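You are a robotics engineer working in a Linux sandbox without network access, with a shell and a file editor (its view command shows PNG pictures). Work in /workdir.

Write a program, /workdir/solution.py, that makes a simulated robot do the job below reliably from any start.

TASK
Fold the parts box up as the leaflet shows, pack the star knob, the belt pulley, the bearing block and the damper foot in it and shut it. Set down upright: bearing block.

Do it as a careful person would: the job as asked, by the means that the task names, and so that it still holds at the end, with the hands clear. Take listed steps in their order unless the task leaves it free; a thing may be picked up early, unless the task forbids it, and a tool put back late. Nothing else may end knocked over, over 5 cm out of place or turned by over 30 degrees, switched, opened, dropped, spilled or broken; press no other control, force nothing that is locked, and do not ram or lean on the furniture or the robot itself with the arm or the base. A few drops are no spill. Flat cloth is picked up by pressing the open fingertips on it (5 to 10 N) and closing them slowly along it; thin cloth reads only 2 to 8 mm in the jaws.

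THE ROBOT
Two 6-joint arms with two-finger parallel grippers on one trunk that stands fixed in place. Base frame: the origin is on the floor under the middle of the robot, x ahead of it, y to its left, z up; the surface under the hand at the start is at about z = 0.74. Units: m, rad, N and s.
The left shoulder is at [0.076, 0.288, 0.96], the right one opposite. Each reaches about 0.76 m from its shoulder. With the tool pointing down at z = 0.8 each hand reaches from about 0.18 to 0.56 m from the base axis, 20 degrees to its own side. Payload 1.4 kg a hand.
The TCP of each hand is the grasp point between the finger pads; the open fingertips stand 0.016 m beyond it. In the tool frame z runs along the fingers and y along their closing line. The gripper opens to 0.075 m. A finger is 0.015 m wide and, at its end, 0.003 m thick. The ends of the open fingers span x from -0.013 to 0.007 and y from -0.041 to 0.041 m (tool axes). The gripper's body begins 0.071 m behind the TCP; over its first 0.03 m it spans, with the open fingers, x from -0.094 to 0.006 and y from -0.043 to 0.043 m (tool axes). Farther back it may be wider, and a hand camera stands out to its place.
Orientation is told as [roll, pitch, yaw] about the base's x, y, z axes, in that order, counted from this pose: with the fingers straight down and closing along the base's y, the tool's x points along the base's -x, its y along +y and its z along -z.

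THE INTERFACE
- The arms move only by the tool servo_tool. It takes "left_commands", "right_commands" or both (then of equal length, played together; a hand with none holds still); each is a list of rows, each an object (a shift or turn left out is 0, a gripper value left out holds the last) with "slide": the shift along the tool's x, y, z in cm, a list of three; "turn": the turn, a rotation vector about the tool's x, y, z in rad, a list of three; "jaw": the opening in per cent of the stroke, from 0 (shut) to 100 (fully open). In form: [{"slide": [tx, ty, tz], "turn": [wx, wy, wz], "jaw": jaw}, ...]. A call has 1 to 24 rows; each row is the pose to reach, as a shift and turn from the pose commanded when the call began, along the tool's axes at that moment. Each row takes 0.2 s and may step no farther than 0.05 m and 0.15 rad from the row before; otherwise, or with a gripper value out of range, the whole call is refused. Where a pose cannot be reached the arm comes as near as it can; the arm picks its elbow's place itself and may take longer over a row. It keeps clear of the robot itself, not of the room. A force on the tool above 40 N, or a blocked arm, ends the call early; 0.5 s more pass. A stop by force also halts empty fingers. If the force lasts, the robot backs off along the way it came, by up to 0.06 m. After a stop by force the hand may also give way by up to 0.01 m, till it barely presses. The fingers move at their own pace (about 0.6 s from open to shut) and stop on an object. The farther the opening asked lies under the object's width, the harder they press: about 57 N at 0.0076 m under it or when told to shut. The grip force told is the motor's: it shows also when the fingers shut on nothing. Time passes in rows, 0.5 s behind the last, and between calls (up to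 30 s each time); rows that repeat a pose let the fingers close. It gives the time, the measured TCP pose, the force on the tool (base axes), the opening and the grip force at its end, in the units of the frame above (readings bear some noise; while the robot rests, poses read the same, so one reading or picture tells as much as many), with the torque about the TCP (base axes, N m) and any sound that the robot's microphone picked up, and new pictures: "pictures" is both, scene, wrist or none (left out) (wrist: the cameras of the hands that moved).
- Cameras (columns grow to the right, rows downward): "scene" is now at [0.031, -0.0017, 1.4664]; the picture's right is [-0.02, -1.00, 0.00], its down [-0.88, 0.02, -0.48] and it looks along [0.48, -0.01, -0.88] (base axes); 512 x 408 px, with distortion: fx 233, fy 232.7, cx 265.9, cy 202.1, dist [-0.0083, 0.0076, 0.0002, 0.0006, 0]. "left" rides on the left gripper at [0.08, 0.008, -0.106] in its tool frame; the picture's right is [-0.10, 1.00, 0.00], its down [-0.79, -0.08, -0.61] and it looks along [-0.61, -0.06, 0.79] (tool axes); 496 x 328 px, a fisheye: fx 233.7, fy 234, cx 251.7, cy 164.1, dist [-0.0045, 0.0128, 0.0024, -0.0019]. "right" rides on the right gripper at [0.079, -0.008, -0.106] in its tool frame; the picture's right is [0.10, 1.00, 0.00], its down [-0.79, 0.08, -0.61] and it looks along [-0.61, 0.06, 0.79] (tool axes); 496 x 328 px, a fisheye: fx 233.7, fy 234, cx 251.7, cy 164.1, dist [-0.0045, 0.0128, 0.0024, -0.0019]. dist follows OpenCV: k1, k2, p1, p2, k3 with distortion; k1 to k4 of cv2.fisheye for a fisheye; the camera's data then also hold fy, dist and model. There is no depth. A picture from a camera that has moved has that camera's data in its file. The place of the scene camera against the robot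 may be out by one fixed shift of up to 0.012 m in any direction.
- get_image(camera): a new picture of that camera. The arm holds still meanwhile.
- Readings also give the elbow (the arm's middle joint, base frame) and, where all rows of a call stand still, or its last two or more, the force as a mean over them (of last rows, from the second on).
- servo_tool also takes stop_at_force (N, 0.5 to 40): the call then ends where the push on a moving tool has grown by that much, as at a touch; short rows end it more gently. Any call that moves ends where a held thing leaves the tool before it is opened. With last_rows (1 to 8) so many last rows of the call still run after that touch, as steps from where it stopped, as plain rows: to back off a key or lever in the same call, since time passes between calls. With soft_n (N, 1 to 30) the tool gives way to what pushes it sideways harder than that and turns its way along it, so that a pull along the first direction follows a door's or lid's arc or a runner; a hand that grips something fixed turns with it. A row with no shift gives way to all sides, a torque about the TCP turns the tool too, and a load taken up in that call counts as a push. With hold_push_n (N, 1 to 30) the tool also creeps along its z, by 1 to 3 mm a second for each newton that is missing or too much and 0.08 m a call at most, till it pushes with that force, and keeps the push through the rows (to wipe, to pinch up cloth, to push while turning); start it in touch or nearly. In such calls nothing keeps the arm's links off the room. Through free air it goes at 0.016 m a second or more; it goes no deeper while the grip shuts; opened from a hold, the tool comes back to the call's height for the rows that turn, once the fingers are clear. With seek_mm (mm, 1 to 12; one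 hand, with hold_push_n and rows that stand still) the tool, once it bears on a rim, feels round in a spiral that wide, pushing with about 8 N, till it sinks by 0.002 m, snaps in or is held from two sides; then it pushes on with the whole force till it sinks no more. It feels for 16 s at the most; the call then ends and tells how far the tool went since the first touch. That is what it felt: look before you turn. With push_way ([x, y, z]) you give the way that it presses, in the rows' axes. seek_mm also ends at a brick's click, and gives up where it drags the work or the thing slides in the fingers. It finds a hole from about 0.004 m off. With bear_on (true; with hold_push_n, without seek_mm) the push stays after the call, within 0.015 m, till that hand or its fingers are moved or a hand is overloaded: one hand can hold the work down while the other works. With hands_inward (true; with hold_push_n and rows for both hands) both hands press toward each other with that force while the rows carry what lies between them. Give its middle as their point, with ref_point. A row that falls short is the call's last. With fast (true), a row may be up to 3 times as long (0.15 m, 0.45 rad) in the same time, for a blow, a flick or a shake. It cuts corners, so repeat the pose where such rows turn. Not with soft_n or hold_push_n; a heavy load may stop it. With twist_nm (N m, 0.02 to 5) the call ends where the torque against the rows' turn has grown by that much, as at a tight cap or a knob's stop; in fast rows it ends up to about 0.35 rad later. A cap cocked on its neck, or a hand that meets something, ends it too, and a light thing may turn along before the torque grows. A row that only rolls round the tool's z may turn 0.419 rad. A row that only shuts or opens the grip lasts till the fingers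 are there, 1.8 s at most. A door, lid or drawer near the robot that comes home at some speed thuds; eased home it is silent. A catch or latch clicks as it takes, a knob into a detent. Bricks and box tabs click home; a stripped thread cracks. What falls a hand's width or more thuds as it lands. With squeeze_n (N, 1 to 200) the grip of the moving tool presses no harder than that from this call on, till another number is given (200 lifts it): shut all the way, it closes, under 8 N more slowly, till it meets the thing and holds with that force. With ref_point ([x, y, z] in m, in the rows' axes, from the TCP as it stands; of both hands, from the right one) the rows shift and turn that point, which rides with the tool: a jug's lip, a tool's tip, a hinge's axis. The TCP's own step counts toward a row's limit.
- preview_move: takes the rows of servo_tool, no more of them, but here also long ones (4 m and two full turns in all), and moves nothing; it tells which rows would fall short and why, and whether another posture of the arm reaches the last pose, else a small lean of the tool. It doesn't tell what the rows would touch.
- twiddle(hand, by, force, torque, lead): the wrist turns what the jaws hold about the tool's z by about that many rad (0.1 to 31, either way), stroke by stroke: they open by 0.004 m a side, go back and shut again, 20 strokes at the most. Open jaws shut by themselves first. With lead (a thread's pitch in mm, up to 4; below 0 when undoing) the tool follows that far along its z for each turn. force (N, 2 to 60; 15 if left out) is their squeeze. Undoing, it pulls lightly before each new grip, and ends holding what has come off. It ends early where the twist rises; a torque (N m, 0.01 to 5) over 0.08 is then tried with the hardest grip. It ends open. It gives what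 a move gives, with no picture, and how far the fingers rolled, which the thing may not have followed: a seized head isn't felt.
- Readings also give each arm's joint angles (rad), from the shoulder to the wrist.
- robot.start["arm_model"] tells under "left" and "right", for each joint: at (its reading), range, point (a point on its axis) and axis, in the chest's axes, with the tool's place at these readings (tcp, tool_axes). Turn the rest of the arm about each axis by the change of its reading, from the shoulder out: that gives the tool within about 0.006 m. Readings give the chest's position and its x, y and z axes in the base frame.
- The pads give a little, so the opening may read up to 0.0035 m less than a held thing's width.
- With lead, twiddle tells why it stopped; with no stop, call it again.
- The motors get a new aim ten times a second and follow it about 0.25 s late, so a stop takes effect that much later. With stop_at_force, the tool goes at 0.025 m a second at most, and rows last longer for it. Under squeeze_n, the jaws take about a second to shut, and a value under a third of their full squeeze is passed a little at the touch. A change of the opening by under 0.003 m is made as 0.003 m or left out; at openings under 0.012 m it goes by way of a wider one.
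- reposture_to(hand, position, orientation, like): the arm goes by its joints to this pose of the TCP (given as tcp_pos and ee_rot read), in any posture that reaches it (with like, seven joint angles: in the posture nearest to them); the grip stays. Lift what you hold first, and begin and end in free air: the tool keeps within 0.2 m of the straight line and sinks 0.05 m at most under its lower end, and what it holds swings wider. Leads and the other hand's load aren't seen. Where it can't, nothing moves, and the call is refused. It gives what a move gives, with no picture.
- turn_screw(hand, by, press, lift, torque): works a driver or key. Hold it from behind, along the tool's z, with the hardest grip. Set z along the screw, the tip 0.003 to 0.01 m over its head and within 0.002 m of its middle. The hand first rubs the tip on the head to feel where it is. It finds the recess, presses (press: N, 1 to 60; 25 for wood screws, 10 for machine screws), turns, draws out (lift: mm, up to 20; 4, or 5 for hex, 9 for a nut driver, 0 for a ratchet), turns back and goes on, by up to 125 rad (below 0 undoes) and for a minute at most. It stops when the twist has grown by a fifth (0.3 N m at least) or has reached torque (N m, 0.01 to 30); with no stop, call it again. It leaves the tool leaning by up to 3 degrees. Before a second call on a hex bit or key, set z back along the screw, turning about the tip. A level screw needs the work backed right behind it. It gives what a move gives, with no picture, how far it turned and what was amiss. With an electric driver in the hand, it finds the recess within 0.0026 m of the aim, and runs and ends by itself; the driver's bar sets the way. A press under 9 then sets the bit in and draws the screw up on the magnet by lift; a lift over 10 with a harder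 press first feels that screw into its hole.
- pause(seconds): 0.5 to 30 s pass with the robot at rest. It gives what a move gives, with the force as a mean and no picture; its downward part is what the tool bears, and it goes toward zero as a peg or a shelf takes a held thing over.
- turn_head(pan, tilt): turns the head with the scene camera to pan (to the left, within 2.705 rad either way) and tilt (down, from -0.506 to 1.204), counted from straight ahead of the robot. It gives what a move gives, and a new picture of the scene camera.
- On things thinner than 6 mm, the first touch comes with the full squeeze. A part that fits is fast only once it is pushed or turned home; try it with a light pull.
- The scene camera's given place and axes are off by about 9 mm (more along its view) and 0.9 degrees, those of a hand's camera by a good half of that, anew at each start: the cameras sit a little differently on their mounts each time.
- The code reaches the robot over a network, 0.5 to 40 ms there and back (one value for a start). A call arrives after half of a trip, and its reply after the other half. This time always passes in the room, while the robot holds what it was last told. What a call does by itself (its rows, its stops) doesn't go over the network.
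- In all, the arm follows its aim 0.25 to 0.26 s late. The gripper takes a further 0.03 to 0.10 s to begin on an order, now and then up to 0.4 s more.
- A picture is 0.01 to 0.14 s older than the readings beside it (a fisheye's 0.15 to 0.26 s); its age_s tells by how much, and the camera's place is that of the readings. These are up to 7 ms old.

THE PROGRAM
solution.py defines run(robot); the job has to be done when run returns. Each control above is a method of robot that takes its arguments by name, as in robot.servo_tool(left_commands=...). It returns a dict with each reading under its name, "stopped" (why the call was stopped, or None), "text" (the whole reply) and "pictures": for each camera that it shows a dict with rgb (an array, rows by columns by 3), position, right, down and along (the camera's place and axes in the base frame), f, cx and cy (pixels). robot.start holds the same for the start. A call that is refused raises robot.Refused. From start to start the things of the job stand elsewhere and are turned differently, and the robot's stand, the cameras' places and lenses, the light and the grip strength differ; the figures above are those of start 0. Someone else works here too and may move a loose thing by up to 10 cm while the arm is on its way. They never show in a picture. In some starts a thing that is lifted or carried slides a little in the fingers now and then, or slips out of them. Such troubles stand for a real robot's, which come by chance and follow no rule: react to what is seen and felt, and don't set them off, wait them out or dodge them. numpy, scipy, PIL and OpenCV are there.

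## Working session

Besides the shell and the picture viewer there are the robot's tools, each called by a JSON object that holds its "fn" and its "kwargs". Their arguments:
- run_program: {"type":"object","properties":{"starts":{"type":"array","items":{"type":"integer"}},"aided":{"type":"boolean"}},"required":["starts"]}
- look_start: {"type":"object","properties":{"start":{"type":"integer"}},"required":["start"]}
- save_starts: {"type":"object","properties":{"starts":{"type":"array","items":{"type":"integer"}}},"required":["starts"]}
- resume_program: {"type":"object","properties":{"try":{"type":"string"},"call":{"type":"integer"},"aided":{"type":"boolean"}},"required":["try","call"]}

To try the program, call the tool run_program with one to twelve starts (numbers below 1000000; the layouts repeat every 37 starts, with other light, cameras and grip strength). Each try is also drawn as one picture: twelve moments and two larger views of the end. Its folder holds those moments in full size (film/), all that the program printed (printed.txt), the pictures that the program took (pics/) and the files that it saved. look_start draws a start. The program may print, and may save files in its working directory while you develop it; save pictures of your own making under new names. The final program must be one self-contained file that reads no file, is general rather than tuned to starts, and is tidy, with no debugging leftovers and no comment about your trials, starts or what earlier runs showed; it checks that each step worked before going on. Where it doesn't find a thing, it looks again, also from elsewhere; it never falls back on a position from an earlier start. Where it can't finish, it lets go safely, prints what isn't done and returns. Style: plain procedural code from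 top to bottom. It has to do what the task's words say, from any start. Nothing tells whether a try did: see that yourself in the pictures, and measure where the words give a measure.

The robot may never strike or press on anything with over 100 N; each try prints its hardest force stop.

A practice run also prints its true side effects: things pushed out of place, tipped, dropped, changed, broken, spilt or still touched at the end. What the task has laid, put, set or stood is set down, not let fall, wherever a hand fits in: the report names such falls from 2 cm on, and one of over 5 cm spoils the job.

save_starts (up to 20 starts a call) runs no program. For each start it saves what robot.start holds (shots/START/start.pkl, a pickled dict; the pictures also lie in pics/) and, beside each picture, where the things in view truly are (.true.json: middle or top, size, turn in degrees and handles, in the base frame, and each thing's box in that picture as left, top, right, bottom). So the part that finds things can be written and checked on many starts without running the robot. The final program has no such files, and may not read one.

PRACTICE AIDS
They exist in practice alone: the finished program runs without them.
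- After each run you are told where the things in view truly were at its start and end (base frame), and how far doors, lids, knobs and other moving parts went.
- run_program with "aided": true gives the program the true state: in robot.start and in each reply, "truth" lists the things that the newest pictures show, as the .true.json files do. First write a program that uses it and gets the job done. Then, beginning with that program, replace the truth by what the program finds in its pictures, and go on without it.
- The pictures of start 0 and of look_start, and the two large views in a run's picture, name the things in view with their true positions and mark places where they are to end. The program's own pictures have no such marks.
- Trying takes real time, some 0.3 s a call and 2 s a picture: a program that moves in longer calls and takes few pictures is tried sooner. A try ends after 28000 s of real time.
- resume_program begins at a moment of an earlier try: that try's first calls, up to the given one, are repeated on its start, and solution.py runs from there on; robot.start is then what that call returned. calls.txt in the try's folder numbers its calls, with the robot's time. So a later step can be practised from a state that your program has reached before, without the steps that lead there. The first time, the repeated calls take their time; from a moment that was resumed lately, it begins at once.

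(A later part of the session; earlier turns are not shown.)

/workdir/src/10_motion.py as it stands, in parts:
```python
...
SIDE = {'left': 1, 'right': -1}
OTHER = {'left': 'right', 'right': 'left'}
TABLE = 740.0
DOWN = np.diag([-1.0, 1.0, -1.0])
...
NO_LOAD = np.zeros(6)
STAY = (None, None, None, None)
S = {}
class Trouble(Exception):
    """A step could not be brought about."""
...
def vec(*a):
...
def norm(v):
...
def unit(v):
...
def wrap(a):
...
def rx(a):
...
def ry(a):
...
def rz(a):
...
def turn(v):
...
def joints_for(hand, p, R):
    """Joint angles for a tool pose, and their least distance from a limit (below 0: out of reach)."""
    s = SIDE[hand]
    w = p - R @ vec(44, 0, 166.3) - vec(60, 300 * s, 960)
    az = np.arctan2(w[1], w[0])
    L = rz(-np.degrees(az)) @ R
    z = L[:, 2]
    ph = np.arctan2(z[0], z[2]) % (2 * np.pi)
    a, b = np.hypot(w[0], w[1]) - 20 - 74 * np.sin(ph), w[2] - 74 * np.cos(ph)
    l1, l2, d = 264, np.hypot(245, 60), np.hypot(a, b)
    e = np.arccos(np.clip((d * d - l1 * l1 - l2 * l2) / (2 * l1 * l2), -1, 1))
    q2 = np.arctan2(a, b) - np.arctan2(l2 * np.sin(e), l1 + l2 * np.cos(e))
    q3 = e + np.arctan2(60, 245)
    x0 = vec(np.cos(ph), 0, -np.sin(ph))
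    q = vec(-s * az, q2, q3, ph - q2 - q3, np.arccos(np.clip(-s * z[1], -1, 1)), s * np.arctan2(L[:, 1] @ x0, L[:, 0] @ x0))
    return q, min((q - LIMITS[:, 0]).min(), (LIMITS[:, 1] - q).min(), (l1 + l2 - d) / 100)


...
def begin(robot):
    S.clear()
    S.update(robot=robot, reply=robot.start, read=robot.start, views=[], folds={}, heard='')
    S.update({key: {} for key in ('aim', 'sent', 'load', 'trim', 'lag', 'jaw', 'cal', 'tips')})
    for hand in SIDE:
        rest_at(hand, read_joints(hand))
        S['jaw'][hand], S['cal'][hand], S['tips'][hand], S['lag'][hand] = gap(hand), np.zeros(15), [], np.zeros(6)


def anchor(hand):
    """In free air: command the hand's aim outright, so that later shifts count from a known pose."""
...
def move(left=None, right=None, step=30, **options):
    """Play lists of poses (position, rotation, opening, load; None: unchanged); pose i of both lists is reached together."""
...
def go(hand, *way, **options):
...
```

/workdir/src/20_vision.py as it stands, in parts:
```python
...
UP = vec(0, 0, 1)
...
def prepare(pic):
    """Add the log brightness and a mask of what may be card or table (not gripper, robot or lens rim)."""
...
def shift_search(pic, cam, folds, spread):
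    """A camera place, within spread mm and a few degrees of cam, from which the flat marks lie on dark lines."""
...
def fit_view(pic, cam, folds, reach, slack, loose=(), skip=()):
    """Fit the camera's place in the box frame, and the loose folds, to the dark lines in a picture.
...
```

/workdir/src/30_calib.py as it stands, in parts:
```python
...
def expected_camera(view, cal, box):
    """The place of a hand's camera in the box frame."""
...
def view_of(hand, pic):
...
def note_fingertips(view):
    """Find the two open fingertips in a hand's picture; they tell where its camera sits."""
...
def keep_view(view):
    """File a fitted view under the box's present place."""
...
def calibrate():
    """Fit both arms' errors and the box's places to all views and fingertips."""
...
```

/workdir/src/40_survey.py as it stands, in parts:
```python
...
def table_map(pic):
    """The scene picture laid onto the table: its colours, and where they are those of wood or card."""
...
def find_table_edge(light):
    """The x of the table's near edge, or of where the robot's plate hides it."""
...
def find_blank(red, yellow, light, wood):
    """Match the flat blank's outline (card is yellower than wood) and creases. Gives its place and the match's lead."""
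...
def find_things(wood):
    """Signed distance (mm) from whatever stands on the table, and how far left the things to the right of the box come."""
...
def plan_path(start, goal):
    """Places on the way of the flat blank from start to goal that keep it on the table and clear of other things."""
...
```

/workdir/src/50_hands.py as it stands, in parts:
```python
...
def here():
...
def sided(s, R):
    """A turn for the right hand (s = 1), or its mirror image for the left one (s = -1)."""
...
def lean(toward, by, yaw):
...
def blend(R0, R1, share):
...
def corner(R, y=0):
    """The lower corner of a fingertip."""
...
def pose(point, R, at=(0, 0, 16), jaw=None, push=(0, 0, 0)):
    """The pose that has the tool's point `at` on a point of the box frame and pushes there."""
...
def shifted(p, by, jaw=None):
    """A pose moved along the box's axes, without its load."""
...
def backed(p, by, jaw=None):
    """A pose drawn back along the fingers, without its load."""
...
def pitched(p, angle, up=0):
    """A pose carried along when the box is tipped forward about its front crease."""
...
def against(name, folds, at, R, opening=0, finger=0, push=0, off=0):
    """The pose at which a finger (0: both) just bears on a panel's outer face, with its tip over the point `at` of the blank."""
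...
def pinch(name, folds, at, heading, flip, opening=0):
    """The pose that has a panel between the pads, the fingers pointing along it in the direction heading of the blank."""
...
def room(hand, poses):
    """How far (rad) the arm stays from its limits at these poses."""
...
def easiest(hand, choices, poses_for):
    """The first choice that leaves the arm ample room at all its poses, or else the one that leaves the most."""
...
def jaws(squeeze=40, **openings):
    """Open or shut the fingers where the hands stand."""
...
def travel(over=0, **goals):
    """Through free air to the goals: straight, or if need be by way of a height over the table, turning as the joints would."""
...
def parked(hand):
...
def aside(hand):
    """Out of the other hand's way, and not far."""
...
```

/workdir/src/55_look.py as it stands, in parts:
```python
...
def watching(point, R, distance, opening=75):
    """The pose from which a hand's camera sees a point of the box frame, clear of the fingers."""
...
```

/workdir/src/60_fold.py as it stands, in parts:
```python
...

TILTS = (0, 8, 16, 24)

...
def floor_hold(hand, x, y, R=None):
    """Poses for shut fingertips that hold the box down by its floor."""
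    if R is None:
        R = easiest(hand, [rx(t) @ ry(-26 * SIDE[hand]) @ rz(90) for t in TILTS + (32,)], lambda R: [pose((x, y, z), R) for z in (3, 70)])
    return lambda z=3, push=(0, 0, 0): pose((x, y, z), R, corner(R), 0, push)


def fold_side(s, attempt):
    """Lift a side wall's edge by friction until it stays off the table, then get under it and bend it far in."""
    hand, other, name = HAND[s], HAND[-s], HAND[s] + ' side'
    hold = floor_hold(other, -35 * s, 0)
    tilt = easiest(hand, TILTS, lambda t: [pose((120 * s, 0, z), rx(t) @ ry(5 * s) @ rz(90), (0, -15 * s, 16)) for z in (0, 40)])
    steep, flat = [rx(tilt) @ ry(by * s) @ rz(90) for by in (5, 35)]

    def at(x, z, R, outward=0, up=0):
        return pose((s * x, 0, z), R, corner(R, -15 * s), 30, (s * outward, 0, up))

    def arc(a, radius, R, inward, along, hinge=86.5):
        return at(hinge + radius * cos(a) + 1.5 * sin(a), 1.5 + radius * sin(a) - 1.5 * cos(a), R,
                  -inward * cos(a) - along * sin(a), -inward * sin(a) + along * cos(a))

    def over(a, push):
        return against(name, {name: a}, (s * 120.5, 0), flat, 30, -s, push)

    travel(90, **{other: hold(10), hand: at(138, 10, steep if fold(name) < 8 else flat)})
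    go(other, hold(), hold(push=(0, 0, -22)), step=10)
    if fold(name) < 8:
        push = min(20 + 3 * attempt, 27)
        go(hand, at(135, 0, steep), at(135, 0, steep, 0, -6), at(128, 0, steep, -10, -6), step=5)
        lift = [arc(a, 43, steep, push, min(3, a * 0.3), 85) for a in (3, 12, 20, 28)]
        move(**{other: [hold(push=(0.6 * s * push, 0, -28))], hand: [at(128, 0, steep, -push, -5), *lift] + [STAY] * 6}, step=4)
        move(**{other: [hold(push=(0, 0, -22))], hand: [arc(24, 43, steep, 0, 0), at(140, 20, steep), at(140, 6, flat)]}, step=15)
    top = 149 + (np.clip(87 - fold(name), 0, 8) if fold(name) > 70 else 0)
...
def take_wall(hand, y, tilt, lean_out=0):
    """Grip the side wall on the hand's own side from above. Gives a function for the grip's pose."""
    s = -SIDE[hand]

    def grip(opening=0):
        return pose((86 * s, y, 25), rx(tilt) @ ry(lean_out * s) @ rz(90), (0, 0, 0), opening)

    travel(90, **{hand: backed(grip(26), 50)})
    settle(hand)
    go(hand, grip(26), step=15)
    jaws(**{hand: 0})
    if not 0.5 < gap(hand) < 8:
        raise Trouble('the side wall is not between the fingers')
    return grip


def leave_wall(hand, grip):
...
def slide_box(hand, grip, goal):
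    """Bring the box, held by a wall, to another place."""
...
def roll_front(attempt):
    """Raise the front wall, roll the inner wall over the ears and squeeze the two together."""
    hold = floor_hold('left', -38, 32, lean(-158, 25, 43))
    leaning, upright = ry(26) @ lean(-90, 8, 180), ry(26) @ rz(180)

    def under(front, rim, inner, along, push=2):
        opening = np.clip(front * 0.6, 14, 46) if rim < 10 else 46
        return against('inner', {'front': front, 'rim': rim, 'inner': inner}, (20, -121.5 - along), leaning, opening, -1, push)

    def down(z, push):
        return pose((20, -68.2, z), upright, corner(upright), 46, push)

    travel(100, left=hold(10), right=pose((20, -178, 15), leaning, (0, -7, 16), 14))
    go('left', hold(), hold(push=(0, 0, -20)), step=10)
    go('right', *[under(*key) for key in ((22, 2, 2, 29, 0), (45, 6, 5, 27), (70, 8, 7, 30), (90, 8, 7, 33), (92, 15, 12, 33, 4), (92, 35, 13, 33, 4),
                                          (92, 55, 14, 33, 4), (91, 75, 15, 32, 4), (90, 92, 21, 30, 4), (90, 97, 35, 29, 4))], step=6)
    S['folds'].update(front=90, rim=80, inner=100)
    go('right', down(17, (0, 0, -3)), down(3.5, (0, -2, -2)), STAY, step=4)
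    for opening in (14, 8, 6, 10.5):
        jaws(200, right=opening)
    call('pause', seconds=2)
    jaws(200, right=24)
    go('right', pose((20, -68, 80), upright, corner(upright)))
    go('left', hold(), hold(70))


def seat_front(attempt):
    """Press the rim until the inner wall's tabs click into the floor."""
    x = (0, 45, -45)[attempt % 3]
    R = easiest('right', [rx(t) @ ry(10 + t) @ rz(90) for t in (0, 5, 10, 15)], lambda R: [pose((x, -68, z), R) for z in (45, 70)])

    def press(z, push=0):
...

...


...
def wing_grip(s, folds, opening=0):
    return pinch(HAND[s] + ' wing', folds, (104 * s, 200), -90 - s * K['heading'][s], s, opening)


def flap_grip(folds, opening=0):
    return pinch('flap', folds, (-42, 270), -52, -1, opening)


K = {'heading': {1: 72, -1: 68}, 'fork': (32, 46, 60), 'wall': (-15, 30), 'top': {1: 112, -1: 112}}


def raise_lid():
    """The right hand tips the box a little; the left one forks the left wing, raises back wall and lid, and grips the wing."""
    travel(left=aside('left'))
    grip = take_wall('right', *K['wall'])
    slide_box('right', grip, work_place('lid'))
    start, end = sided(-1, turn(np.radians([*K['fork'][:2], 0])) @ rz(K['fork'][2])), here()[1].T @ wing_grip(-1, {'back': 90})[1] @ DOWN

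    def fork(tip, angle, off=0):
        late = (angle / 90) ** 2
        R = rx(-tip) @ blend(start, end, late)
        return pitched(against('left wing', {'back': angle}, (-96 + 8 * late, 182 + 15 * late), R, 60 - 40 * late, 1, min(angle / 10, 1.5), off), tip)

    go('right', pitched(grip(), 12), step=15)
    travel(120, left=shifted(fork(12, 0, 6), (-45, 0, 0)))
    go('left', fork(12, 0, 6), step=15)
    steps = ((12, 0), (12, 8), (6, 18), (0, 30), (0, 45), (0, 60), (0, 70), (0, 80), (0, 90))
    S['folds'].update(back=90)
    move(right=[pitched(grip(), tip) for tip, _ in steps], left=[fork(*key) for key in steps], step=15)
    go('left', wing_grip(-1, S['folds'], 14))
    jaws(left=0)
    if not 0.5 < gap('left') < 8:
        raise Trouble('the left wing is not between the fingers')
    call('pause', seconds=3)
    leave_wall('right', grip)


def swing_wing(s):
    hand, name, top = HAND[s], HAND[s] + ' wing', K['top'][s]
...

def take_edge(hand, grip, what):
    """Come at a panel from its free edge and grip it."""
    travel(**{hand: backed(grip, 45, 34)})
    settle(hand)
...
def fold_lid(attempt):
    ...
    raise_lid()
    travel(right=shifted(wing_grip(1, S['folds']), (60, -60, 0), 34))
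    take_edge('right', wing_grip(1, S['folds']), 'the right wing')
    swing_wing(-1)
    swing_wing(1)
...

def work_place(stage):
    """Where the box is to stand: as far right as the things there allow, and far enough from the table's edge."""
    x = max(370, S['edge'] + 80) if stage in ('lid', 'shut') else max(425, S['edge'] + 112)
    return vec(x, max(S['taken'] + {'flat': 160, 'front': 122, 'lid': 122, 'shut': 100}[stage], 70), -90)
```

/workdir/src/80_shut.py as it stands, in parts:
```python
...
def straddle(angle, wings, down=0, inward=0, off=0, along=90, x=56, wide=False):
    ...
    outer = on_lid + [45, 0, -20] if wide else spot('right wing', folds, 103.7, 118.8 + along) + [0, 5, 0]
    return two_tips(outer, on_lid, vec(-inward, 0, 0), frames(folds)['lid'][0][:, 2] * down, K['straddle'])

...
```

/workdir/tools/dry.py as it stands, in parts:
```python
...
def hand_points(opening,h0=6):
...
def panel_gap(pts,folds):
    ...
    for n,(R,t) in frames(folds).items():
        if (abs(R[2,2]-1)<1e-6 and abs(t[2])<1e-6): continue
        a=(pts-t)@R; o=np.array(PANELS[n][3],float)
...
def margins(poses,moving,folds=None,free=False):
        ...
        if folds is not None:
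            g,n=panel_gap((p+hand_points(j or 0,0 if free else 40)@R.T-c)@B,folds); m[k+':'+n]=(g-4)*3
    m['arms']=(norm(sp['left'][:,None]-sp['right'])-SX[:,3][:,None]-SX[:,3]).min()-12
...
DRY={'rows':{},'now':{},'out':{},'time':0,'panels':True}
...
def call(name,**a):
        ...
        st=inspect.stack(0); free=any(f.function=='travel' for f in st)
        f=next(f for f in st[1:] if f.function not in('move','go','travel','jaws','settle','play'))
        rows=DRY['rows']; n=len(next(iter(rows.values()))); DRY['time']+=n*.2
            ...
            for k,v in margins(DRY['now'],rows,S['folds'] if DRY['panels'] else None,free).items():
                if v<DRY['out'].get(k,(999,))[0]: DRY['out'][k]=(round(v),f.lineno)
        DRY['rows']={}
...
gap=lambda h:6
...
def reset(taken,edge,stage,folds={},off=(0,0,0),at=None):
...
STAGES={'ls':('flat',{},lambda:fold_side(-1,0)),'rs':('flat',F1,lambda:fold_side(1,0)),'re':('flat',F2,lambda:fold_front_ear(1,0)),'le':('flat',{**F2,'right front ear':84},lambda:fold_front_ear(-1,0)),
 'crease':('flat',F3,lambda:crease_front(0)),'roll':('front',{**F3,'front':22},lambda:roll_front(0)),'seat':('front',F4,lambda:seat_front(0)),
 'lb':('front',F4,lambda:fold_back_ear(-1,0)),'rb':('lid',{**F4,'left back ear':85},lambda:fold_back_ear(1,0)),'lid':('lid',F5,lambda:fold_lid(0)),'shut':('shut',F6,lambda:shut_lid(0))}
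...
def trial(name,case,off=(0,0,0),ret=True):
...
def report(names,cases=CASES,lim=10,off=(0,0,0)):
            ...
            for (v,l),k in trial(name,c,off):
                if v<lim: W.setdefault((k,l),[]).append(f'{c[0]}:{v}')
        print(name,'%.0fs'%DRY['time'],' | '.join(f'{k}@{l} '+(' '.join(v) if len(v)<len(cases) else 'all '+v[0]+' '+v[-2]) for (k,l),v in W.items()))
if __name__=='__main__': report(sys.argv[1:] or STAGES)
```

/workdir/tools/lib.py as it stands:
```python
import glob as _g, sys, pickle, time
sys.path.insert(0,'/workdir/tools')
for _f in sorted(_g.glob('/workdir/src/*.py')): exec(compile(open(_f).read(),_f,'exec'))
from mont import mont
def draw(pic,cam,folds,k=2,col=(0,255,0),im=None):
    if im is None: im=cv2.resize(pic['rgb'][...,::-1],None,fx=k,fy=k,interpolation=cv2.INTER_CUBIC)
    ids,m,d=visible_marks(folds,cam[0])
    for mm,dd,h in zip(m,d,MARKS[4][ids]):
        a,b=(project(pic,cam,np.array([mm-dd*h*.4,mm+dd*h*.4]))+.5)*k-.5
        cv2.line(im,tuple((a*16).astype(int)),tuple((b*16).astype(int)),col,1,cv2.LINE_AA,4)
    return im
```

View /workdir/v/a.png

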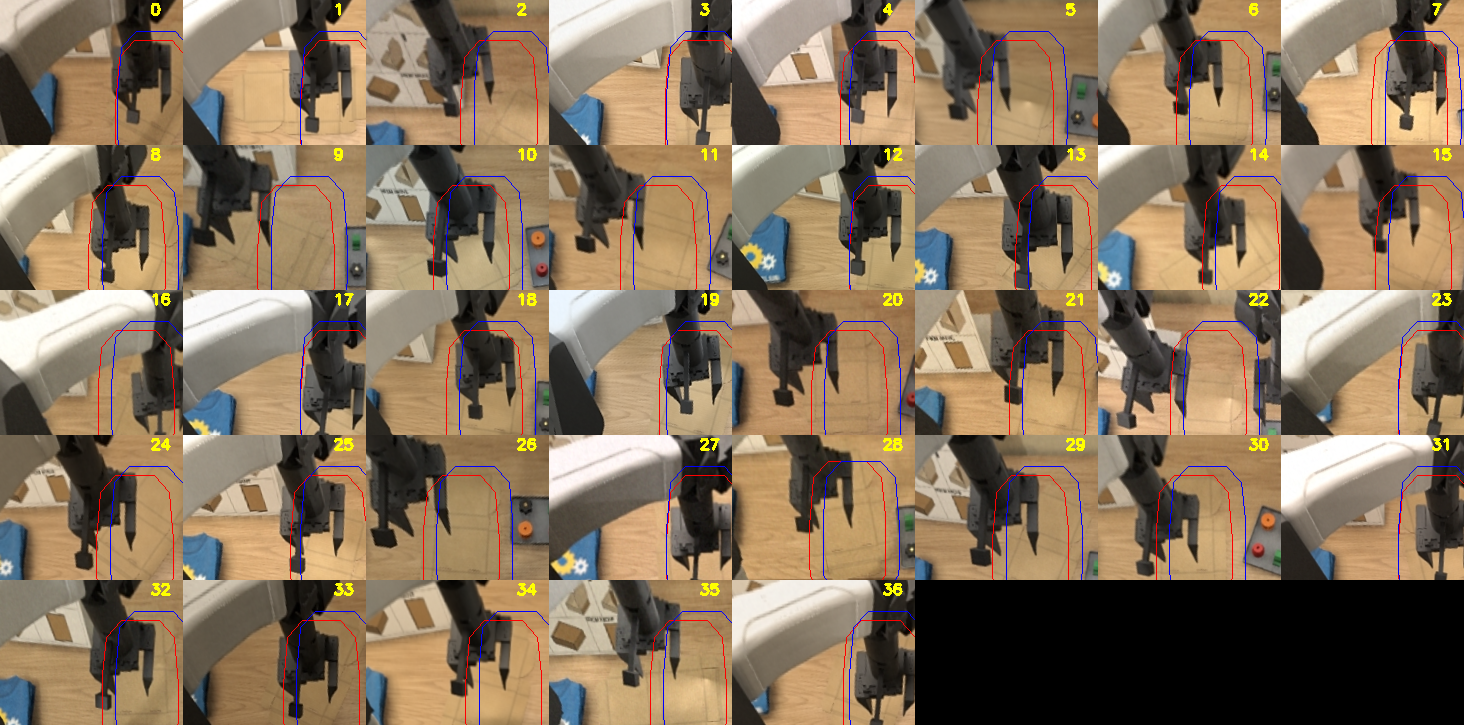

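```bash
cd /workdir; python - <<'E'
s=open('src/10_motion.py').read()
s=s.replace("(l1 + l2 - d) / 100)","(l1 + l2 - d) / 170)")
open('src/10_motion.py','w').write(s)
s=open('src/60_fold.py').read()
s=s.replace("for z in (3, 70)])","for z in (3, 75)])").replace("hold = floor_hold(other, -35 * s, 0)","hold = floor_hold(other, 45 if s < 0 else -38, 0)")
s=s.replace("lambda t: [pose((120 * s, 0, z), rx(t) @ ry(5 * s) @ rz(90), (0, -15 * s, 16)) for z in (0, 40)])",
 "lambda t: [pose((x * s, 0, z), rx(t) @ ry(by * s) @ rz(90), (0, -15 * s, 16))\n                                           for x, z, by in ((125, 0, 5), (138, 70, 5), (55, 20, 35))])")
s=s.replace("travel(90, **{other: hold(10)","travel(85, **{other: hold(10)")
s=s.replace("go('right', pose((20, -68, 80), upright, corner(upright)))\n    go('left', hold(), hold(70))","move(right=[backed(down(3.5, (0, 0, 0)), 90, 24)], left=[hold(), hold(70), shifted(hold(70), (-50, 0, 30))])")
a=s.index("def raise_lid"); b=s.index("def swing_wing")
s=s[:a]+'''def raise_lid():
    """The left hand tips the box a little; the right one forks the right wing, raises back wall and lid, and grips the wing."""
    travel(right=aside('right'))
    grip = take_wall('left', *K['wall'])
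    slide_box('left', grip, work_place('lid'))
    start, end = turn(np.radians([*K['fork'][:2], 0])) @ rz(K['fork'][2]), here()[1].T @ wing_grip(1, {'back': 90})[1] @ DOWN

    def fork(tip, angle, off=0):
        late = (angle / 90) ** 2
        R = rx(-tip) @ blend(start, end, late)
        return pitched(against('right wing', {'back': angle}, (96 - 8 * late, 182 + 15 * late), R, 60 - 40 * late, -1, min(angle / 10, 1.5), off), tip)

    go('left', pitched(grip(), 12), step=15)
    travel(120, right=shifted(fork(12, 0, 6), (45, 0, 0)))
    go('right', fork(12, 0, 6), step=15)
    steps = ((12, 0), (12, 8), (6, 18), (0, 30), (0, 45), (0, 60), (0, 70), (0, 80), (0, 90))
    S['folds'].update(back=90)
    move(left=[pitched(grip(), tip) for tip, _ in steps], right=[fork(*key) for key in steps], step=15)
    go('right', wing_grip(1, S['folds'], 14))
    jaws(right=0)
    if not 0.5 < gap('right') < 8:
        raise Trouble('the right wing is not between the fingers')
    call('pause', seconds=3)
    leave_wall('left', grip)


'''+s[b:]
s=s.replace("'wall': (-15, 30)","'wall': (-30, 10)")
s=s.replace('''    travel(right=shifted(wing_grip(1, S['folds']), (60, -60, 0), 34))
    take_edge('right', wing_grip(1, S['folds']), 'the right wing')
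''','''    travel(left=shifted(wing_grip(-1, S['folds']), (-50, -70, 0), 34))
    take_edge('left', wing_grip(-1, S['folds']), 'the left wing')
''')
a=s.index("def work_place")
s=s[:a]+'''def work_place(stage):
    """Where the box is to stand: as far right as the things there allow, and far enough from the table's edge."""
    least, over_edge, beside = {'flat': (400, 100, 166), 'front': (432, 112, 122), 'lid': (372, 80, 122), 'shut': (385, 80, 104)}[stage]
    return vec(max(least, S['edge'] + over_edge), max(S['taken'] + beside, 70), -90)
'''
open('src/60_fold.py','w').write(s)
s=open('tools/dry.py').read()
s=s.replace("m[k+':'+n]=(g-4)*3","m[k+':'+n]=(g-4)*3 if free or g>0 else (g-4)*3-100*0").replace("if v<lim: W","if v<lim and (':' not in k or '-p' in sys.argv): W").replace("report(sys.argv[1:] or STAGES)","report([a for a in sys.argv[1:] if a!='-p'] or STAGES)")
s=s.replace("if f.function not in('move'","if f.function not in('back','move'").replace("(round(v),f.lineno)","(round(v),f.lineno if 'src' in f.filename else 0)")
open('tools/dry.py','w').write(s)
E
python tools/dry.py; grep -n "" src/60_fold.py | sed -n '43p;57,60p;131p;133p;198,204p;212,214p;220,222p;231,247p' | cut -c1-110
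```

```text
ls 29s rtable@39 108:9 105:9
rs 30s rtray@45 -100:2 -45:-3 0:-3 39:-6 60:-6 108:-6 105:-6 | arms@44 -45:8 0:4 39:-7 60:-7 108:-8 105:-8 | rreach@44 108:-5 105:-3
re 24s rtray@58 all -150:5 108:-7 | rplate@59 -150:7 -100:7 -45:7 0:7 60:7 108:7 105:7 | rreach@61 108:4 | rreach@59 105:6
le 24s lplate@59 -150:5 -100:5 -45:5 0:4 60:4 108:4 105:4 | rtable@75 39:9 108:9 105:9 | rreach@74 108:3 | rreach@0 105:6
crease 23s 
roll 31s rplate@132 -150:1 -100:1 -45:1 0:1 60:1 108:1 105:1 | arms@137 -150:7 -100:7 -45:7 0:6 39:6 108:4 105:4 | rtray@134 -45:3 0:3 39:3 60:3 108:3 105:3 | arms@141 60:6 | rreach@137 108:-17 105:-14
seat 11s rreach@156 108:2 | rreach@0 105:5
lb 34s leasel@59 39:2 | rreach@89 108:0 | rreach@90 105:3
rb 36s rtray@58 -45:-4 0:-4 39:-4 60:-4 108:-4 105:-4
lid 94s lq6@220 -150:-9 -100:-9 0:-42 108:-78 | rtray@197 -100:-4 -45:-18 0:-18 39:-18 60:-18 108:-18 105:-18 | lq6@231 -45:-15 39:-52 60:-66 105:-78 | arms@212 -45:9 | arms@214 0:5 39:8 60:4 | lq4@221 39:-43 | lq4@231 60:-3 108:-17 105:-16 | rreach@212 108:-36 105:-32
shut 56s leasel@44 all -150:-9 108:-9 | arms@0 -150:7 -100:7 -45:7 0:8 39:8 60:8 | rtray@95 0:5 39:5 60:5 108:5 105:5 | rreach@69 39:7 | rreach@68 108:-16 105:-14 | rq4@69 108:3 | lreach@44 108:9
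43:        lift = [arc(a, 43, steep, push, min(3, a * 0.3), 85) for a in (3, 12, 20, 28)]
57:    first, top = fold(name) - 14, 149 + (np.clip(85 - fold(name), 0, 8) if fold(name) > 65 else 0)
58:    travel(100, **{hand: at_angle(first, 0, 10)})
59:    go(hand, *[at_angle(a, 1, 0) for a in np.linspace(first, top, int((top - first) / 8) + 2)], step=10)
60:    call('pause', seconds=6)
131:
133:    go('left', hold(), hold(push=(0, 0, -20)), step=10)
198:    go('right', fork(12, 0, 6), step=15)
199:    steps = ((12, 0), (12, 8), (6, 18), (0, 30), (0, 45), (0, 60), (0, 70), (0, 80), (0, 90))
200:    S['folds'].update(back=90)
201:    move(left=[pitched(grip(), tip) for tip, _ in steps], right=[fork(*key) for key in steps], step=15)
202:    go('right', wing_grip(1, S['folds'], 14))
203:    jaws(right=0)
204:    if not 0.5 < gap('right') < 8:
212:    go(hand, *[wing_grip(s, {'back': 90, name: a}) for a in np.linspace(0, top, 10)], STAY, step=15)
213:    call('pause', seconds=5)
214:    go(hand, *[wing_grip(s, {'back': 90, name: a}) for a in np.linspace(top, 62, 5)], step=15)
220:    travel(**{hand: backed(grip, 45, 34)})
221:    settle(hand)
222:    go(hand, backed(grip, 0, 34), step=15)
231:    travel(left=shifted(wing_grip(-1, S['folds']), (-50, -70, 0), 34))
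232:    take_edge('left', wing_grip(-1, S['folds']), 'the left wing')
233:    swing_wing(-1)
234:    swing_wing(1)
235:    jaws(left=22)
236:    go('left', backed(wing_grip(-1, S['folds'], 22), 45))
237:    take_edge('left', flap_grip({'back': 84, 'lid': 6}), 'the flap')
238:    jaws(right=22)
239:    go('right', backed(wing_grip(1, S['folds'], 22), 45))
240:    travel(right=aside('right'))
241:    S['folds'].update(back=52)
242:    go('left', *[flap_grip({'back': 84 - 32 * t, 'lid': 6 - 6 * t, 'flap': 112 * t}) for t in np.linspace(
243:    call('pause', seconds=5)
244:    go('left', flap_grip({'back': 52, 'flap': 90}), flap_grip({'back': 50, 'flap': 65}), step=15)
245:    S['folds'].update(back=48, flap=63)
246:    jaws(left=30)
247:    go('left', backed(flap_grip({'back': 50, 'flap': 65}, 30), 50))
```

```bash
cd /workdir; cat > tools/d10.py <<'E'
__name__='x'; exec(open('/workdir/tools/dry.py').read())
def ev(hand,keys):
    out={}
    for p,f in keys:
        DRY['now'][hand]=p; DRY['now'][OTHER[hand]]=(*parked(OTHER[hand])[:2],0,NO_LOAD)
        for k,v in margins(DRY['now'],[hand],f).items(): out[k]=min(out.get(k,999),v)
    k=min(out,key=out.get); return round(out[k]),k
for what in ('rw','lw','flap'):
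  for taken,edge in ((-150,219),(-45,195),(0,192),(39,336),(60,225),(108,270)):
    line=[]
    for dyaw in (0,20):
        reset(taken,edge,'lid',F5,(0,0,dyaw)); res=[]
        for flip in (1,-1):
            for hd in (20,32,44,56,68,80,92) if what!='flap' else (-60,-45,-30,-15,0,15,30,45,60,75):
                if what=='flap':
                    hand='left'; fs=[{**F5,'left wing':62,'right wing':62,'back':84-32*t,'lid':6-6*t,'flap':112*t} for t in (0,.33,.66,1)]
                    keys=[(pinch('flap',f,(-42,270),-90+hd,flip),f) for f in fs]
                else:
                    s=1 if what=='rw' else -1; hand=HAND[s]; fs=[{**F5,'back':90,hand+' wing':a} for a in (0,30,60,85,108)]
                    keys=[(pinch(hand+' wing',f,(104*s,200),-90-s*hd,flip),f) for f in fs]
                keys.append((backed(keys[0][0],45),None)); res.append((*ev(hand,keys),flip,hd))
        line.append(sorted(res)[::-1][:3])
    print(what,taken,' || '.join(' '.join(f'{v}{k}({f},{h})' for v,k,f,h in l) for l in line))
E
python tools/d10.py
```

```text
rw -150 -9r:right wing(1,68) -9r:right wing(1,56) -10r:inner(1,80) || -9r:right wing(1,68) -9r:right wing(1,56) -16r:right wing(1,44)
rw -45 -9r:right wing(1,68) -9r:right wing(1,56) -10r:inner(1,80) || -9r:right wing(1,68) -9r:right wing(1,56) -16r:right wing(1,44)
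rw 0 -9r:right wing(1,68) -9r:right wing(1,56) -10r:inner(1,80) || -9r:right wing(1,68) -9r:right wing(1,56) -10r:inner(1,80)
rw 39 -9r:right wing(1,68) -9r:right wing(1,56) -10r:inner(1,80) || -41rreach(1,80) -44rreach(1,68) -52rreach(1,56)
rw 60 -9r:right wing(1,68) -9r:right wing(1,56) -10r:inner(1,80) || -9r:right wing(1,68) -10r:inner(1,80) -16rreach(1,56)
rw 108 -10r:inner(1,80) -13rreach(1,68) -18rtray(1,92) || -10r:inner(1,80) -13rreach(1,68) -18rtray(1,92)
lw -150 -9l:left wing(-1,68) -9l:left wing(-1,56) -16l:left wing(-1,44) || -9l:left wing(-1,68) -9l:left wing(-1,56) -13lq4(-1,80)
lw -45 -9l:left wing(-1,68) -9l:left wing(-1,56) -16l:left wing(-1,44) || -9l:left wing(-1,68) -9l:left wing(-1,56) -15lq4(-1,80)
lw 0 -9l:left wing(-1,56) -16l:left wing(-1,44) -16l:left wing(-1,32) || -9l:left wing(-1,68) -9l:left wing(-1,56) -16l:left wing(-1,44)
lw 39 -11lq4(-1,56) -16l:left wing(-1,44) -16l:left wing(-1,32) || -9l:left wing(-1,68) -9l:left wing(-1,56) -16l:lid(-1,20)
lw 60 -16l:left wing(-1,44) -16l:left wing(-1,32) -16l:flap(-1,20) || -9l:left wing(-1,56) -11lq6(-1,68) -16l:lid(-1,20)
lw 108 -16l:left wing(-1,44) -16l:left wing(-1,32) -16l:flap(-1,20) || -9l:left wing(-1,56) -16l:lid(-1,20) -16l:left wing(-1,44)
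flap -150 2lq4(-1,15) 1l:flap(-1,30) -7lq4(1,0) || 12l:flap(-1,15) 1l:flap(-1,30) -14l:flap(-1,45)
flap -45 3lq4(-1,15) 1l:flap(-1,30) -6lq4(1,0) || 12l:flap(-1,15) 1l:flap(-1,30) -14l:flap(-1,45)
flap 0 4lq4(-1,15) 1l:flap(-1,30) -2lq4(1,0) || 12l:flap(-1,15) 1l:flap(-1,30) -7lq4(-1,0)
flap 39 -5lq4(-1,30) -10l:left wing(1,30) -11l:left wing(1,15) || 9lq4(-1,15) 1l:flap(-1,30) -5lq6(1,0)
flap 60 3lq4(-1,15) 1l:flap(-1,30) 0lq4(1,0) || 12l:flap(-1,15) 1lq6(1,0) 1l:flap(-1,30)
flap 108 0lq4(1,0) 0lq4(-1,15) -1lq4(-1,0) || 12l:flap(-1,15) 7lq4(1,0) 1lq4(-1,0)
```

```bash
cd /workdir; python - <<'E'
s=open('tools/dry.py').read()
s=s.replace("        if (abs(R[2,2]-1)<1e-6 and abs(t[2])<1e-6): continue","        if n in DRY.get('skip',()) or (abs(R[2,2]-1)<1e-6 and abs(t[2])<1e-6): continue")
s=s.replace("hand_points(j or 0,0 if free else 40)","hand_points(j or 0,0 if free else DRY.get('h0',40))")
open('tools/dry.py','w').write(s)
s=open('tools/d10.py').read()
s=s.replace("for dyaw in (0,20)","for dyaw in (-15,0,15)").replace("                keys.append((backed","                DRY['skip']=['flap' if what=='flap' else hand+' wing']; DRY['h0']=12\n                keys.append((backed").replace("[::-1][:3]","[::-1][:2]").replace("{k}(","{k.replace(' ','')}(")
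s=s.replace("(20,32,44,56,68,80,92)","(32,40,48,56,64,72,80)").replace("(-60,-45,-30,-15,0,15,30,45,60,75)","(-15,0,10,20,30,38,46,55)")
open('tools/d10.py','w').write(s)
E
python tools/d10.py
```

```text
rw -150 14r:lid(1,72) 8r:lid(1,64) || 14r:lid(1,72) 8r:lid(1,64) || 14r:lid(1,72) 8r:lid(1,64)
rw -45 14r:lid(1,72) 8r:lid(1,64) || 14r:lid(1,72) 8r:lid(1,64) || 14r:lid(1,72) 8r:lid(1,64)
rw 0 12rq4(1,72) 8r:lid(1,64) || 14r:lid(1,72) 8r:lid(1,64) || 14r:lid(1,72) 8r:lid(1,64)
rw 39 -15rreach(1,56) -16rreach(1,64) || 14r:lid(1,72) 8r:lid(1,64) || 0rreach(1,72) -10r:inner(1,80)
rw 60 -18rreach(1,32) -18rq4(1,40) || 14r:lid(1,72) 8r:lid(1,64) || 14r:lid(1,72) 8r:lid(1,64)
rw 108 -58rreach(1,32) -59rreach(1,40) || -9rreach(1,72) -10r:inner(1,80) || 14r:lid(1,72) 8r:lid(1,64)
lw -150 -5l:flap(-1,48) -12lq4(-1,56) || 8l:lid(-1,64) 2l:lid(-1,56) || 14l:lid(-1,72) 8l:lid(-1,64)
lw -45 -5l:flap(-1,48) -15lq4(-1,56) || 8l:lid(-1,64) 2l:lid(-1,56) || 14l:lid(-1,72) 8l:lid(-1,64)
lw 0 -15lq4(-1,48) -16l:lid(-1,40) || 2l:lid(-1,56) -5l:flap(-1,48) || 8l:lid(-1,64) 4lq6(-1,72)
lw 39 -21lq4(-1,32) -40lq4(-1,40) || -5l:flap(-1,48) -11lq4(-1,56) || 8l:lid(-1,64) 2l:lid(-1,56)
lw 60 -16l:lid(-1,32) -17lq4(-1,40) || -5l:flap(-1,48) -16l:lid(-1,40) || 2l:lid(-1,56) -5l:flap(-1,48)
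lw 108 -16l:lid(-1,32) -32lq4(-1,40) || -16l:lid(-1,40) -16l:lid(-1,32) || -5l:flap(-1,48) -10lq6(-1,56)
flap -150 -6lq4(-1,38) -7lq4(-1,46) || 22lq4(-1,30) 22l:lid(-1,38) || 24l:lid(-1,20) 23l:lid(-1,30)
flap -45 -7lq4(-1,38) -8lq4(-1,46) || 22l:lid(-1,38) 21lq4(-1,30) || 24l:lid(-1,20) 23l:lid(-1,30)
flap 0 -7lq4(1,10) -10lq4(-1,20) || 21lq4(-1,46) 19lq4(-1,38) || 24lq4(-1,20) 23l:lid(-1,30)
flap 39 -34lq4(1,0) -34lq4(-1,0) || -4lq4(-1,38) -5lq4(-1,30) || 23l:lid(-1,30) 22l:lid(-1,38)
flap 60 -6lq4(1,0) -6lq4(-1,0) || 5lq4(-1,30) 4lq4(-1,38) || 19lq4(-1,30) 19lq4(-1,20)
flap 108 3lq4(-1,-15) 0lq4(1,-15) || 0lq4(1,0) 0lq4(-1,10) || 17lq4(-1,38) 17lq4(-1,30)
```

```bash
cd /workdir; cat > src/57_blank.py <<'E'


# ---------------------------------------------------------------- the flat blank
# Views for calibration, told for the right hand: point looked at, tilt to the front, tilt outward, turn, distance.
VIEWS = (((0, 20), 0, 22, 90, 245), ((20, 70), 25, 10, 90, 225), ((50, -40), 15, 28, 45, 215), ((20, 0), 0, 42, 90, 235),
         ((20, -50), 0, 28, 170, 215), ((30, 130), 22, 40, 70, 235), ((60, -20), -10, 5, 90, 205), ((0, 40), 12, -8, 125, 215))


def survey():
    """With the arms out of the way, find the blank, the table's edge and the things around in the head camera's picture."""
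    travel(150, left=parked('left'), right=parked('right'))
    best = None
    for pan, tilt in ((0.2, 1.05), (0.4, 1.15), (0.05, 0.95)):
        layers = table_map(call('turn_head', pan=pan, tilt=tilt)['pictures']['scene'])
        place, lead = find_blank(*layers)
        if best is None or lead > best[0]:
            best = lead, place, layers
        if lead > 1.25:
            break
    _, S['seen at'], layers = best
    S['places'].append(S['seen at'].copy())
    S['edge'] = find_table_edge(layers[2])
    S['clear'], S['taken'] = find_things(layers[3])


def toward_shoulder(hand, point, by):
    """A turn in the base frame that tilts the hand toward its own shoulder."""
    return turn(np.cross(UP, unit(vec(60 - point[0], 300 * SIDE[hand] - point[1], 0))) * np.radians(by))


def view_pose(hand, number):
    (x, y), tilt, out, yaw, distance = VIEWS[number]
    s, (c, B) = -SIDE[hand], here()
    R = rz(-90) @ sided(s, rx(tilt) @ ry(out) @ rz(yaw))
    return easiest(hand, [watching((s * x, y, 0), B.T @ toward_shoulder(hand, c, by) @ R, distance) for by in (0, 8, 16, 24)], lambda p: [p])


def snap(*hands):
    """Pictures of the hands' cameras, taken at rest."""
    move(**{hand: [STAY, STAY] for hand in hands}, pictures='wrist')
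    return [view_of(hand, prepare(S['reply']['pictures'][hand])) for hand in hands]


def sight_blank(hand, number):
    """Take one view of the flat blank and add it to the calibration. Tells whether the blank was recognised."""
    p = view_pose(hand, number)
    if room(hand, [p]) < 0.12 or p[0][2] < TABLE + 55:
        return False
    travel(**{hand: p})
    view, = snap(hand)
    note_fingertips(view)
    cam = expected_camera(view, S['cal'][hand], S['places'][-1])
    sure = sum(v['hand'] == hand for v in S['views']) >= 3 and S['views'][-1]['place'] == len(S['places']) - 1
    fit = view['fit'] = fit_view(view['pic'], cam, {}, 6, (5, 1)) if sure else {'count': 0, 'share': 0}
    if fit['count'] < 25 or fit['share'] < 0.65:
        fit = view['fit'] = fit_view(view['pic'], shift_search(view['pic'], cam, {}, 60), {}, 10, (20, 4))
        if fit['count'] < 25 or fit['share'] < 0.55:
            return False
        if sure and norm(fit['cam'][0] - cam[0]) > 20:
            S['places'].append(S['places'][-1].copy())
    keep_view(view)
    calibrate()
    return True


def study_blank(hand, wanted):
    """Have one hand look at the blank until it has the wanted number of good views."""
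    travel(110, **{OTHER[hand]: parked(OTHER[hand])})
    travel(110, **{hand: shifted(view_pose(hand, 0), (0, 0, 20))})
    good = 0
    for number in range(len(VIEWS)):
        good += sight_blank(hand, number)
        if good == wanted or number - good > 2:
            break
    return good


def locate_blank():
    """Find the blank and learn both arms' errors roughly."""
    for _ in range(3):
        S['views'].clear()
        survey()
        if study_blank('left', 3) >= 2 and study_blank('right', 3) >= 2:
            shift = np.clip(S['places'][-1] - S['seen at'], -30, 30)
            S['edge'], S['taken'] = S['edge'] + shift[0], S['taken'] + shift[1]
            S['clear'] = cv2.warpAffine(S['clear'], np.c_[np.eye(2), shift[1::-1] / CELL], S['clear'].shape[::-1], borderMode=cv2.BORDER_REPLICATE)
            return
    raise Trouble('the blank was not found')


def drag_blank(path):
    """Press on the blank with both hands and draw it along a row of places."""
    across = rz(-(path[0][2] + path[-1][2]) / 2) @ vec(0, 85, 0)
    ways = {}
    for hand, s in SIDE.items():
        points = [c + B @ (across * s) + UP * 3 for c, B in map(box_frame, path)]
        R = easiest(hand, [toward_shoulder(hand, points[0], by) @ rx(-s * out) @ DOWN for by, out in ((0, 24), (12, 22), (24, 16), (36, 10))],
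                    lambda R: [(p + UP * z - R[:, 2] * 16, R) for p in points for z in (0, 50)])
        at = R @ corner(R @ DOWN)
        pushes = [3.5 * (b - a) / max(norm(b - a), 5) - 9 * UP for a, b in zip(points, points[1:])]
        keys = [(points[0] + 12 * UP, 0 * UP), (points[0], 0 * UP), (points[0], -9 * UP), (points[0], pushes[0]), *zip(points[1:], pushes),
                (points[-1], -9 * UP), (points[-1], 0 * UP), (points[-1] + 60 * UP, 0 * UP)]
        ways[hand] = [(p - at, R, 0, np.r_[F, np.cross(at, F)]) for p, F in keys]
    travel(70, **{hand: way[0] for hand, way in ways.items()})
    move(**ways, step=12)
    S['places'].append(path[-1])


def place_blank():
    """Draw the blank to where both hands can work on it, and calibrate the arms there."""
    for _ in range(6):
        goal = work_place('flat')
        if norm(S['places'][-1][:2] - goal[:2]) < 12 and abs(wrap(S['places'][-1][2] - goal[2])) < 4:
            break
        path = plan_path(S['places'][-1], goal)
        drag_blank([place for place in path if abs(place[2] - path[0][2]) < 66])
        if not study_blank('left', 2):
            locate_blank()
    rough = len(S['views'])
    if study_blank('right', 8) < 5 or study_blank('left', 8) < 5:
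        raise Trouble('the arms could not be calibrated on the blank')
    del S['views'][:rough]
    calibrate()
E
python - <<'E'
s=open('src/10_motion.py').read()
s=s.replace("views=[], folds={}","views=[], places=[], folds={}")
s=s.replace('''        S['jaw'][hand], S['cal'][hand], S['tips'][hand], S['lag'][hand] = gap(hand), np.zeros(15), [], np.zeros(6)
''','''        S['jaw'][hand], S['cal'][hand], S['tips'][hand], S['lag'][hand] = gap(hand), np.zeros(15), [], np.zeros(6)
    for hand in SIDE:
        anchor(hand)
''')
open('src/10_motion.py','w').write(s)
s=open('src/60_fold.py').read()
s=s.replace('''        return against(name, {name: a}, (s * 120.5, 0), flat, 30, -s, push)
''','''        return against(name, {name: a}, (s * 120.5, 0), rx(tilt) @ ry((35 + max(a - 85, 0) / 7) * s) @ rz(90), 30, -s, push)
''').replace("(55, 20, 35))])","(55, 20, 44))])")
a=s.index("    leaning, upright = ry(26)"); b=s.index("    def under(")
s=s[:a]+'''    x, out = easiest('right', ((20, 26), (26, 30), (32, 33)), lambda c: [pose((c[0], -68, z), ry(c[1]) @ rz(180)) for z in (5, 50)])
    leaning, upright = ry(out) @ lean(-90, 8, 180), ry(out) @ rz(180)

'''+s[b:]
s=s.replace("(20, -121.5 - along)","(x, -121.5 - along)").replace("pose((20, -68.2, z)","pose((x, -68.2, z)").replace("pose((20, -178, 15)","pose((x, -176, 15)")
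s=s.replace("for t in (0, 5, 10, 15)], lambda R: [pose((x, -68, z), R) for z in (45, 70)])","for t in (0, 5, 10, 15, 20)], lambda R: [pose((x, -68, z), R) for z in (45, 80)])")
s=s.replace('''    s = -SIDE[hand]

    def grip(opening=0):
        return pose((86 * s, y, 25), rx(tilt) @ ry(lean_out * s) @ rz(90), (0, 0, 0), opening)
''','''    s = -SIDE[hand]
    R = easiest(hand, [rx(tilt + more) @ ry(lean_out * s) @ rz(90) for more in (0, 6, 12)], lambda R: [pose((86 * s, y, z), R) for z in (10, 60)])

    def grip(opening=0):
        return pose((86 * s, y, 25), R, (0, 0, 0), opening)
''')
s=s.replace('''    call('pause', seconds=3)
    leave_wall('left', grip)
''','''    steps = np.linspace(S['places'][-1], work_place('wings'), 4)[1:]
    for place in steps:
        S['places'].append(place)
        move(left=[grip()], right=[wing_grip(1, S['folds'])], step=15)
    leave_wall('left', grip)
    go('left', shifted(backed(grip(), 60), (-70, -10, 20), 34))
''').replace('''    travel(left=shifted(wing_grip(-1, S['folds']), (-50, -70, 0), 34))
''','')
s=s.replace('''    return pinch(HAND[s] + ' wing', folds, (104 * s, 200), -90 - s * K['heading'][s], s, opening)
''','''    heading = 70 if s > 0 else np.interp(S['places'][-1][1], (100, 200), (68, 56))
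    return pinch(HAND[s] + ' wing', folds, (105 * s, 200), -90 - s * heading, s, opening)
''').replace("(-42, 270), -52, -1","(-42, 270), -56, -1")
s=s.replace('''def take_edge(hand, grip, what):
    """Come at a panel from its free edge and grip it."""
    travel(**''','''def take_edge(hand, grip, what):
    """Come at a panel from its free edge and grip it."""
    travel(backed(grip, 45)[0][2] - TABLE, **''')
a=s.index("def work_place")
s=s[:a]+'''def work_place(stage):
    """Where the box is to stand: as far right as the things there allow, and far enough from the table's edge."""
    least, over_edge, beside = {'flat': (405, 100, 168), 'front': (432, 112, 122), 'lid': (372, 80, 132),
                                'wings': (372, 80, 122), 'shut': (385, 80, 104)}[stage]
    y = max(S['taken'] + beside, 70)
    return vec(max(least, S['edge'] + over_edge), y, -90 + (8 + y / 16 if stage == 'wings' else 0))
'''
open('src/60_fold.py','w').write(s)
s=open('src/80_shut.py').read()
s=s.replace("down, K['straddle'])","down, np.interp(S['places'][-1][1], (120, 210), (8, 22)))")
open('src/80_shut.py','w').write(s)
E
python tools/dry.py
```

```text
ls 29s rtable@39 108:9 105:9
rs 30s rtray@45 -100:2 | rtray@47 -45:0 0:-1 39:-4 60:-4 108:-4 105:-4 | arms@44 -45:8 0:4 39:-7 60:-7 108:-8 105:-8 | rreach@44 108:-10 105:-7
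re 24s rtray@58 all -150:5 108:-7 | rreach@61 108:0 | rreach@59 105:2
le 24s lplate@59 -150:9 -100:9 -45:9 0:8 60:8 108:8 105:8 | rtable@75 39:9 60:9 108:9 105:9 | rreach@0 108:-1 | rreach@74 105:1
crease 23s 
roll 31s rplate@134 -150:3 -100:3 -45:3 0:3 60:3 108:3 105:3 | arms@139 -150:7 -100:7 -45:7 0:6 39:6 | rtray@136 -45:3 0:3 39:3 60:3 108:-16 105:-16 | arms@143 60:6 | rtable@136 108:4 105:4
seat 11s 
lb 34s leasel@59 39:2 | rplate@0 108:-14 105:-14 | rtable@90 108:7 105:7
rb 36s rtray@58 -45:4 0:4 39:4 60:4 108:4 105:4
lid 92s rtray@200 -100:-4 -45:-15 0:-15 39:-15 60:-15 108:-15 105:-15 | rreach@212 39:-16 | rreach@219 108:-21 105:-19 | lq6@228 108:4 105:5
shut 56s leasel@44 all -150:-9 108:-9 | arms@0 -150:7 -100:7 -45:7 0:8 39:8 60:7 | rtray@95 0:5 39:5 108:4 105:4 | rtray@97 60:5 | rreach@68 108:-4 | lreach@44 108:9 | rreach@69 105:-1
```

```bash
cd /workdir; python - <<'E'
s=open('src/60_fold.py').read()
s=s.replace("TILTS = (0, 8, 16, 24)","TILTS = (0, 8, 16, 24, 31)").replace("TILTS + (32,)","TILTS")
s=s.replace("((20, 26), (26, 30), (32, 33))","((20, 26), (30, 29))").replace("for more in (0, 6, 12)","for more in (0, 6)")
s=s.replace("pitched(grip(), 12)","pitched(grip(), 18)").replace("fork(12, 0, 6)","fork(18, 0, 6)").replace("((12, 0), (12, 8), (6, 18), (0, 30)","((18, 0), (18, 8), (9, 20), (0, 34)")
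s=s.replace("'wings': (372, 80, 122)","'wings': (372, 60, 120)").replace("(8 + y / 16 if","(min(8 + y / 16, 17) if").replace("(405, 100, 168)","(402, 100, 167)")
s=s.replace("hold = floor_hold(other, 45 if s < 0 else -38, 0)","hold = floor_hold(other, 45, 0) if s < 0 else floor_hold(other, -39, 0, rx(K['hb']) @ ry(-26) @ rz(K['hy']))")
s=s.replace("K = {'heading'","K = {'hb': 0, 'hy': 90, 'heading'")
open('src/60_fold.py','w').write(s)
E
cat > tools/d11.py <<'E'
__name__='x'; exec(open('/workdir/tools/dry.py').read())
for hb,hy in ((0,90),(-10,90),(10,90),(0,75),(0,105),(-10,75)):
    K.update(hb=hb,hy=hy); print(hb,hy,[[(v[0],k) for v,k in trial('rs',c) if 'tray' not in k][:2] for c in ((-150,219),(0,192),(108,270))])
K.update(hb=0,hy=90); report(['roll','lb','lid'])
E
python tools/d11.py
```

```text
0 90 [[(7, 'l:left side'), (11, 'arms')], [(5, 'arms'), (7, 'l:left side')], [(-7, 'arms'), (7, 'l:left side')]]
-10 90 [[(-11, 'l:left side'), (11, 'arms')], [(-11, 'l:left side'), (2, 'arms')], [(-11, 'l:left side'), (-2, 'arms')]]
10 90 [[(4, 'arms'), (5, 'l:left side')], [(5, 'l:left side'), (6, 'arms')], [(-3, 'arms'), (5, 'l:left side')]]
0 75 [[(-3, 'arms'), (9, 'l:left side')], [(8, 'arms'), (9, 'l:left side')], [(-9, 'arms'), (8, 'rtable')]]
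0 105 [[(-11, 'l:left side'), (14, 'arms')], [(-11, 'l:left side'), (5, 'arms')], [(-11, 'l:left side'), (-7, 'arms')]]
-10 75 [[(0, 'l:left side'), (6, 'arms')], [(0, 'l:left side'), (8, 'arms')], [(-9, 'arms'), (0, 'l:left side')]]
roll 31s rplate@134 -150:3 -100:3 -45:3 0:3 60:3 108:3 105:3 | arms@139 -150:7 -100:7 -45:7 0:6 39:6 | rtray@136 -45:3 0:3 39:3 60:3 108:-5 105:-5 | arms@143 60:6 | rreach@139 108:3 105:5
lb 34s leasel@59 39:2 | rplate@0 108:-5 105:-5
lid 92s lq6@228 108:-6 | lq6@227 105:-5
```

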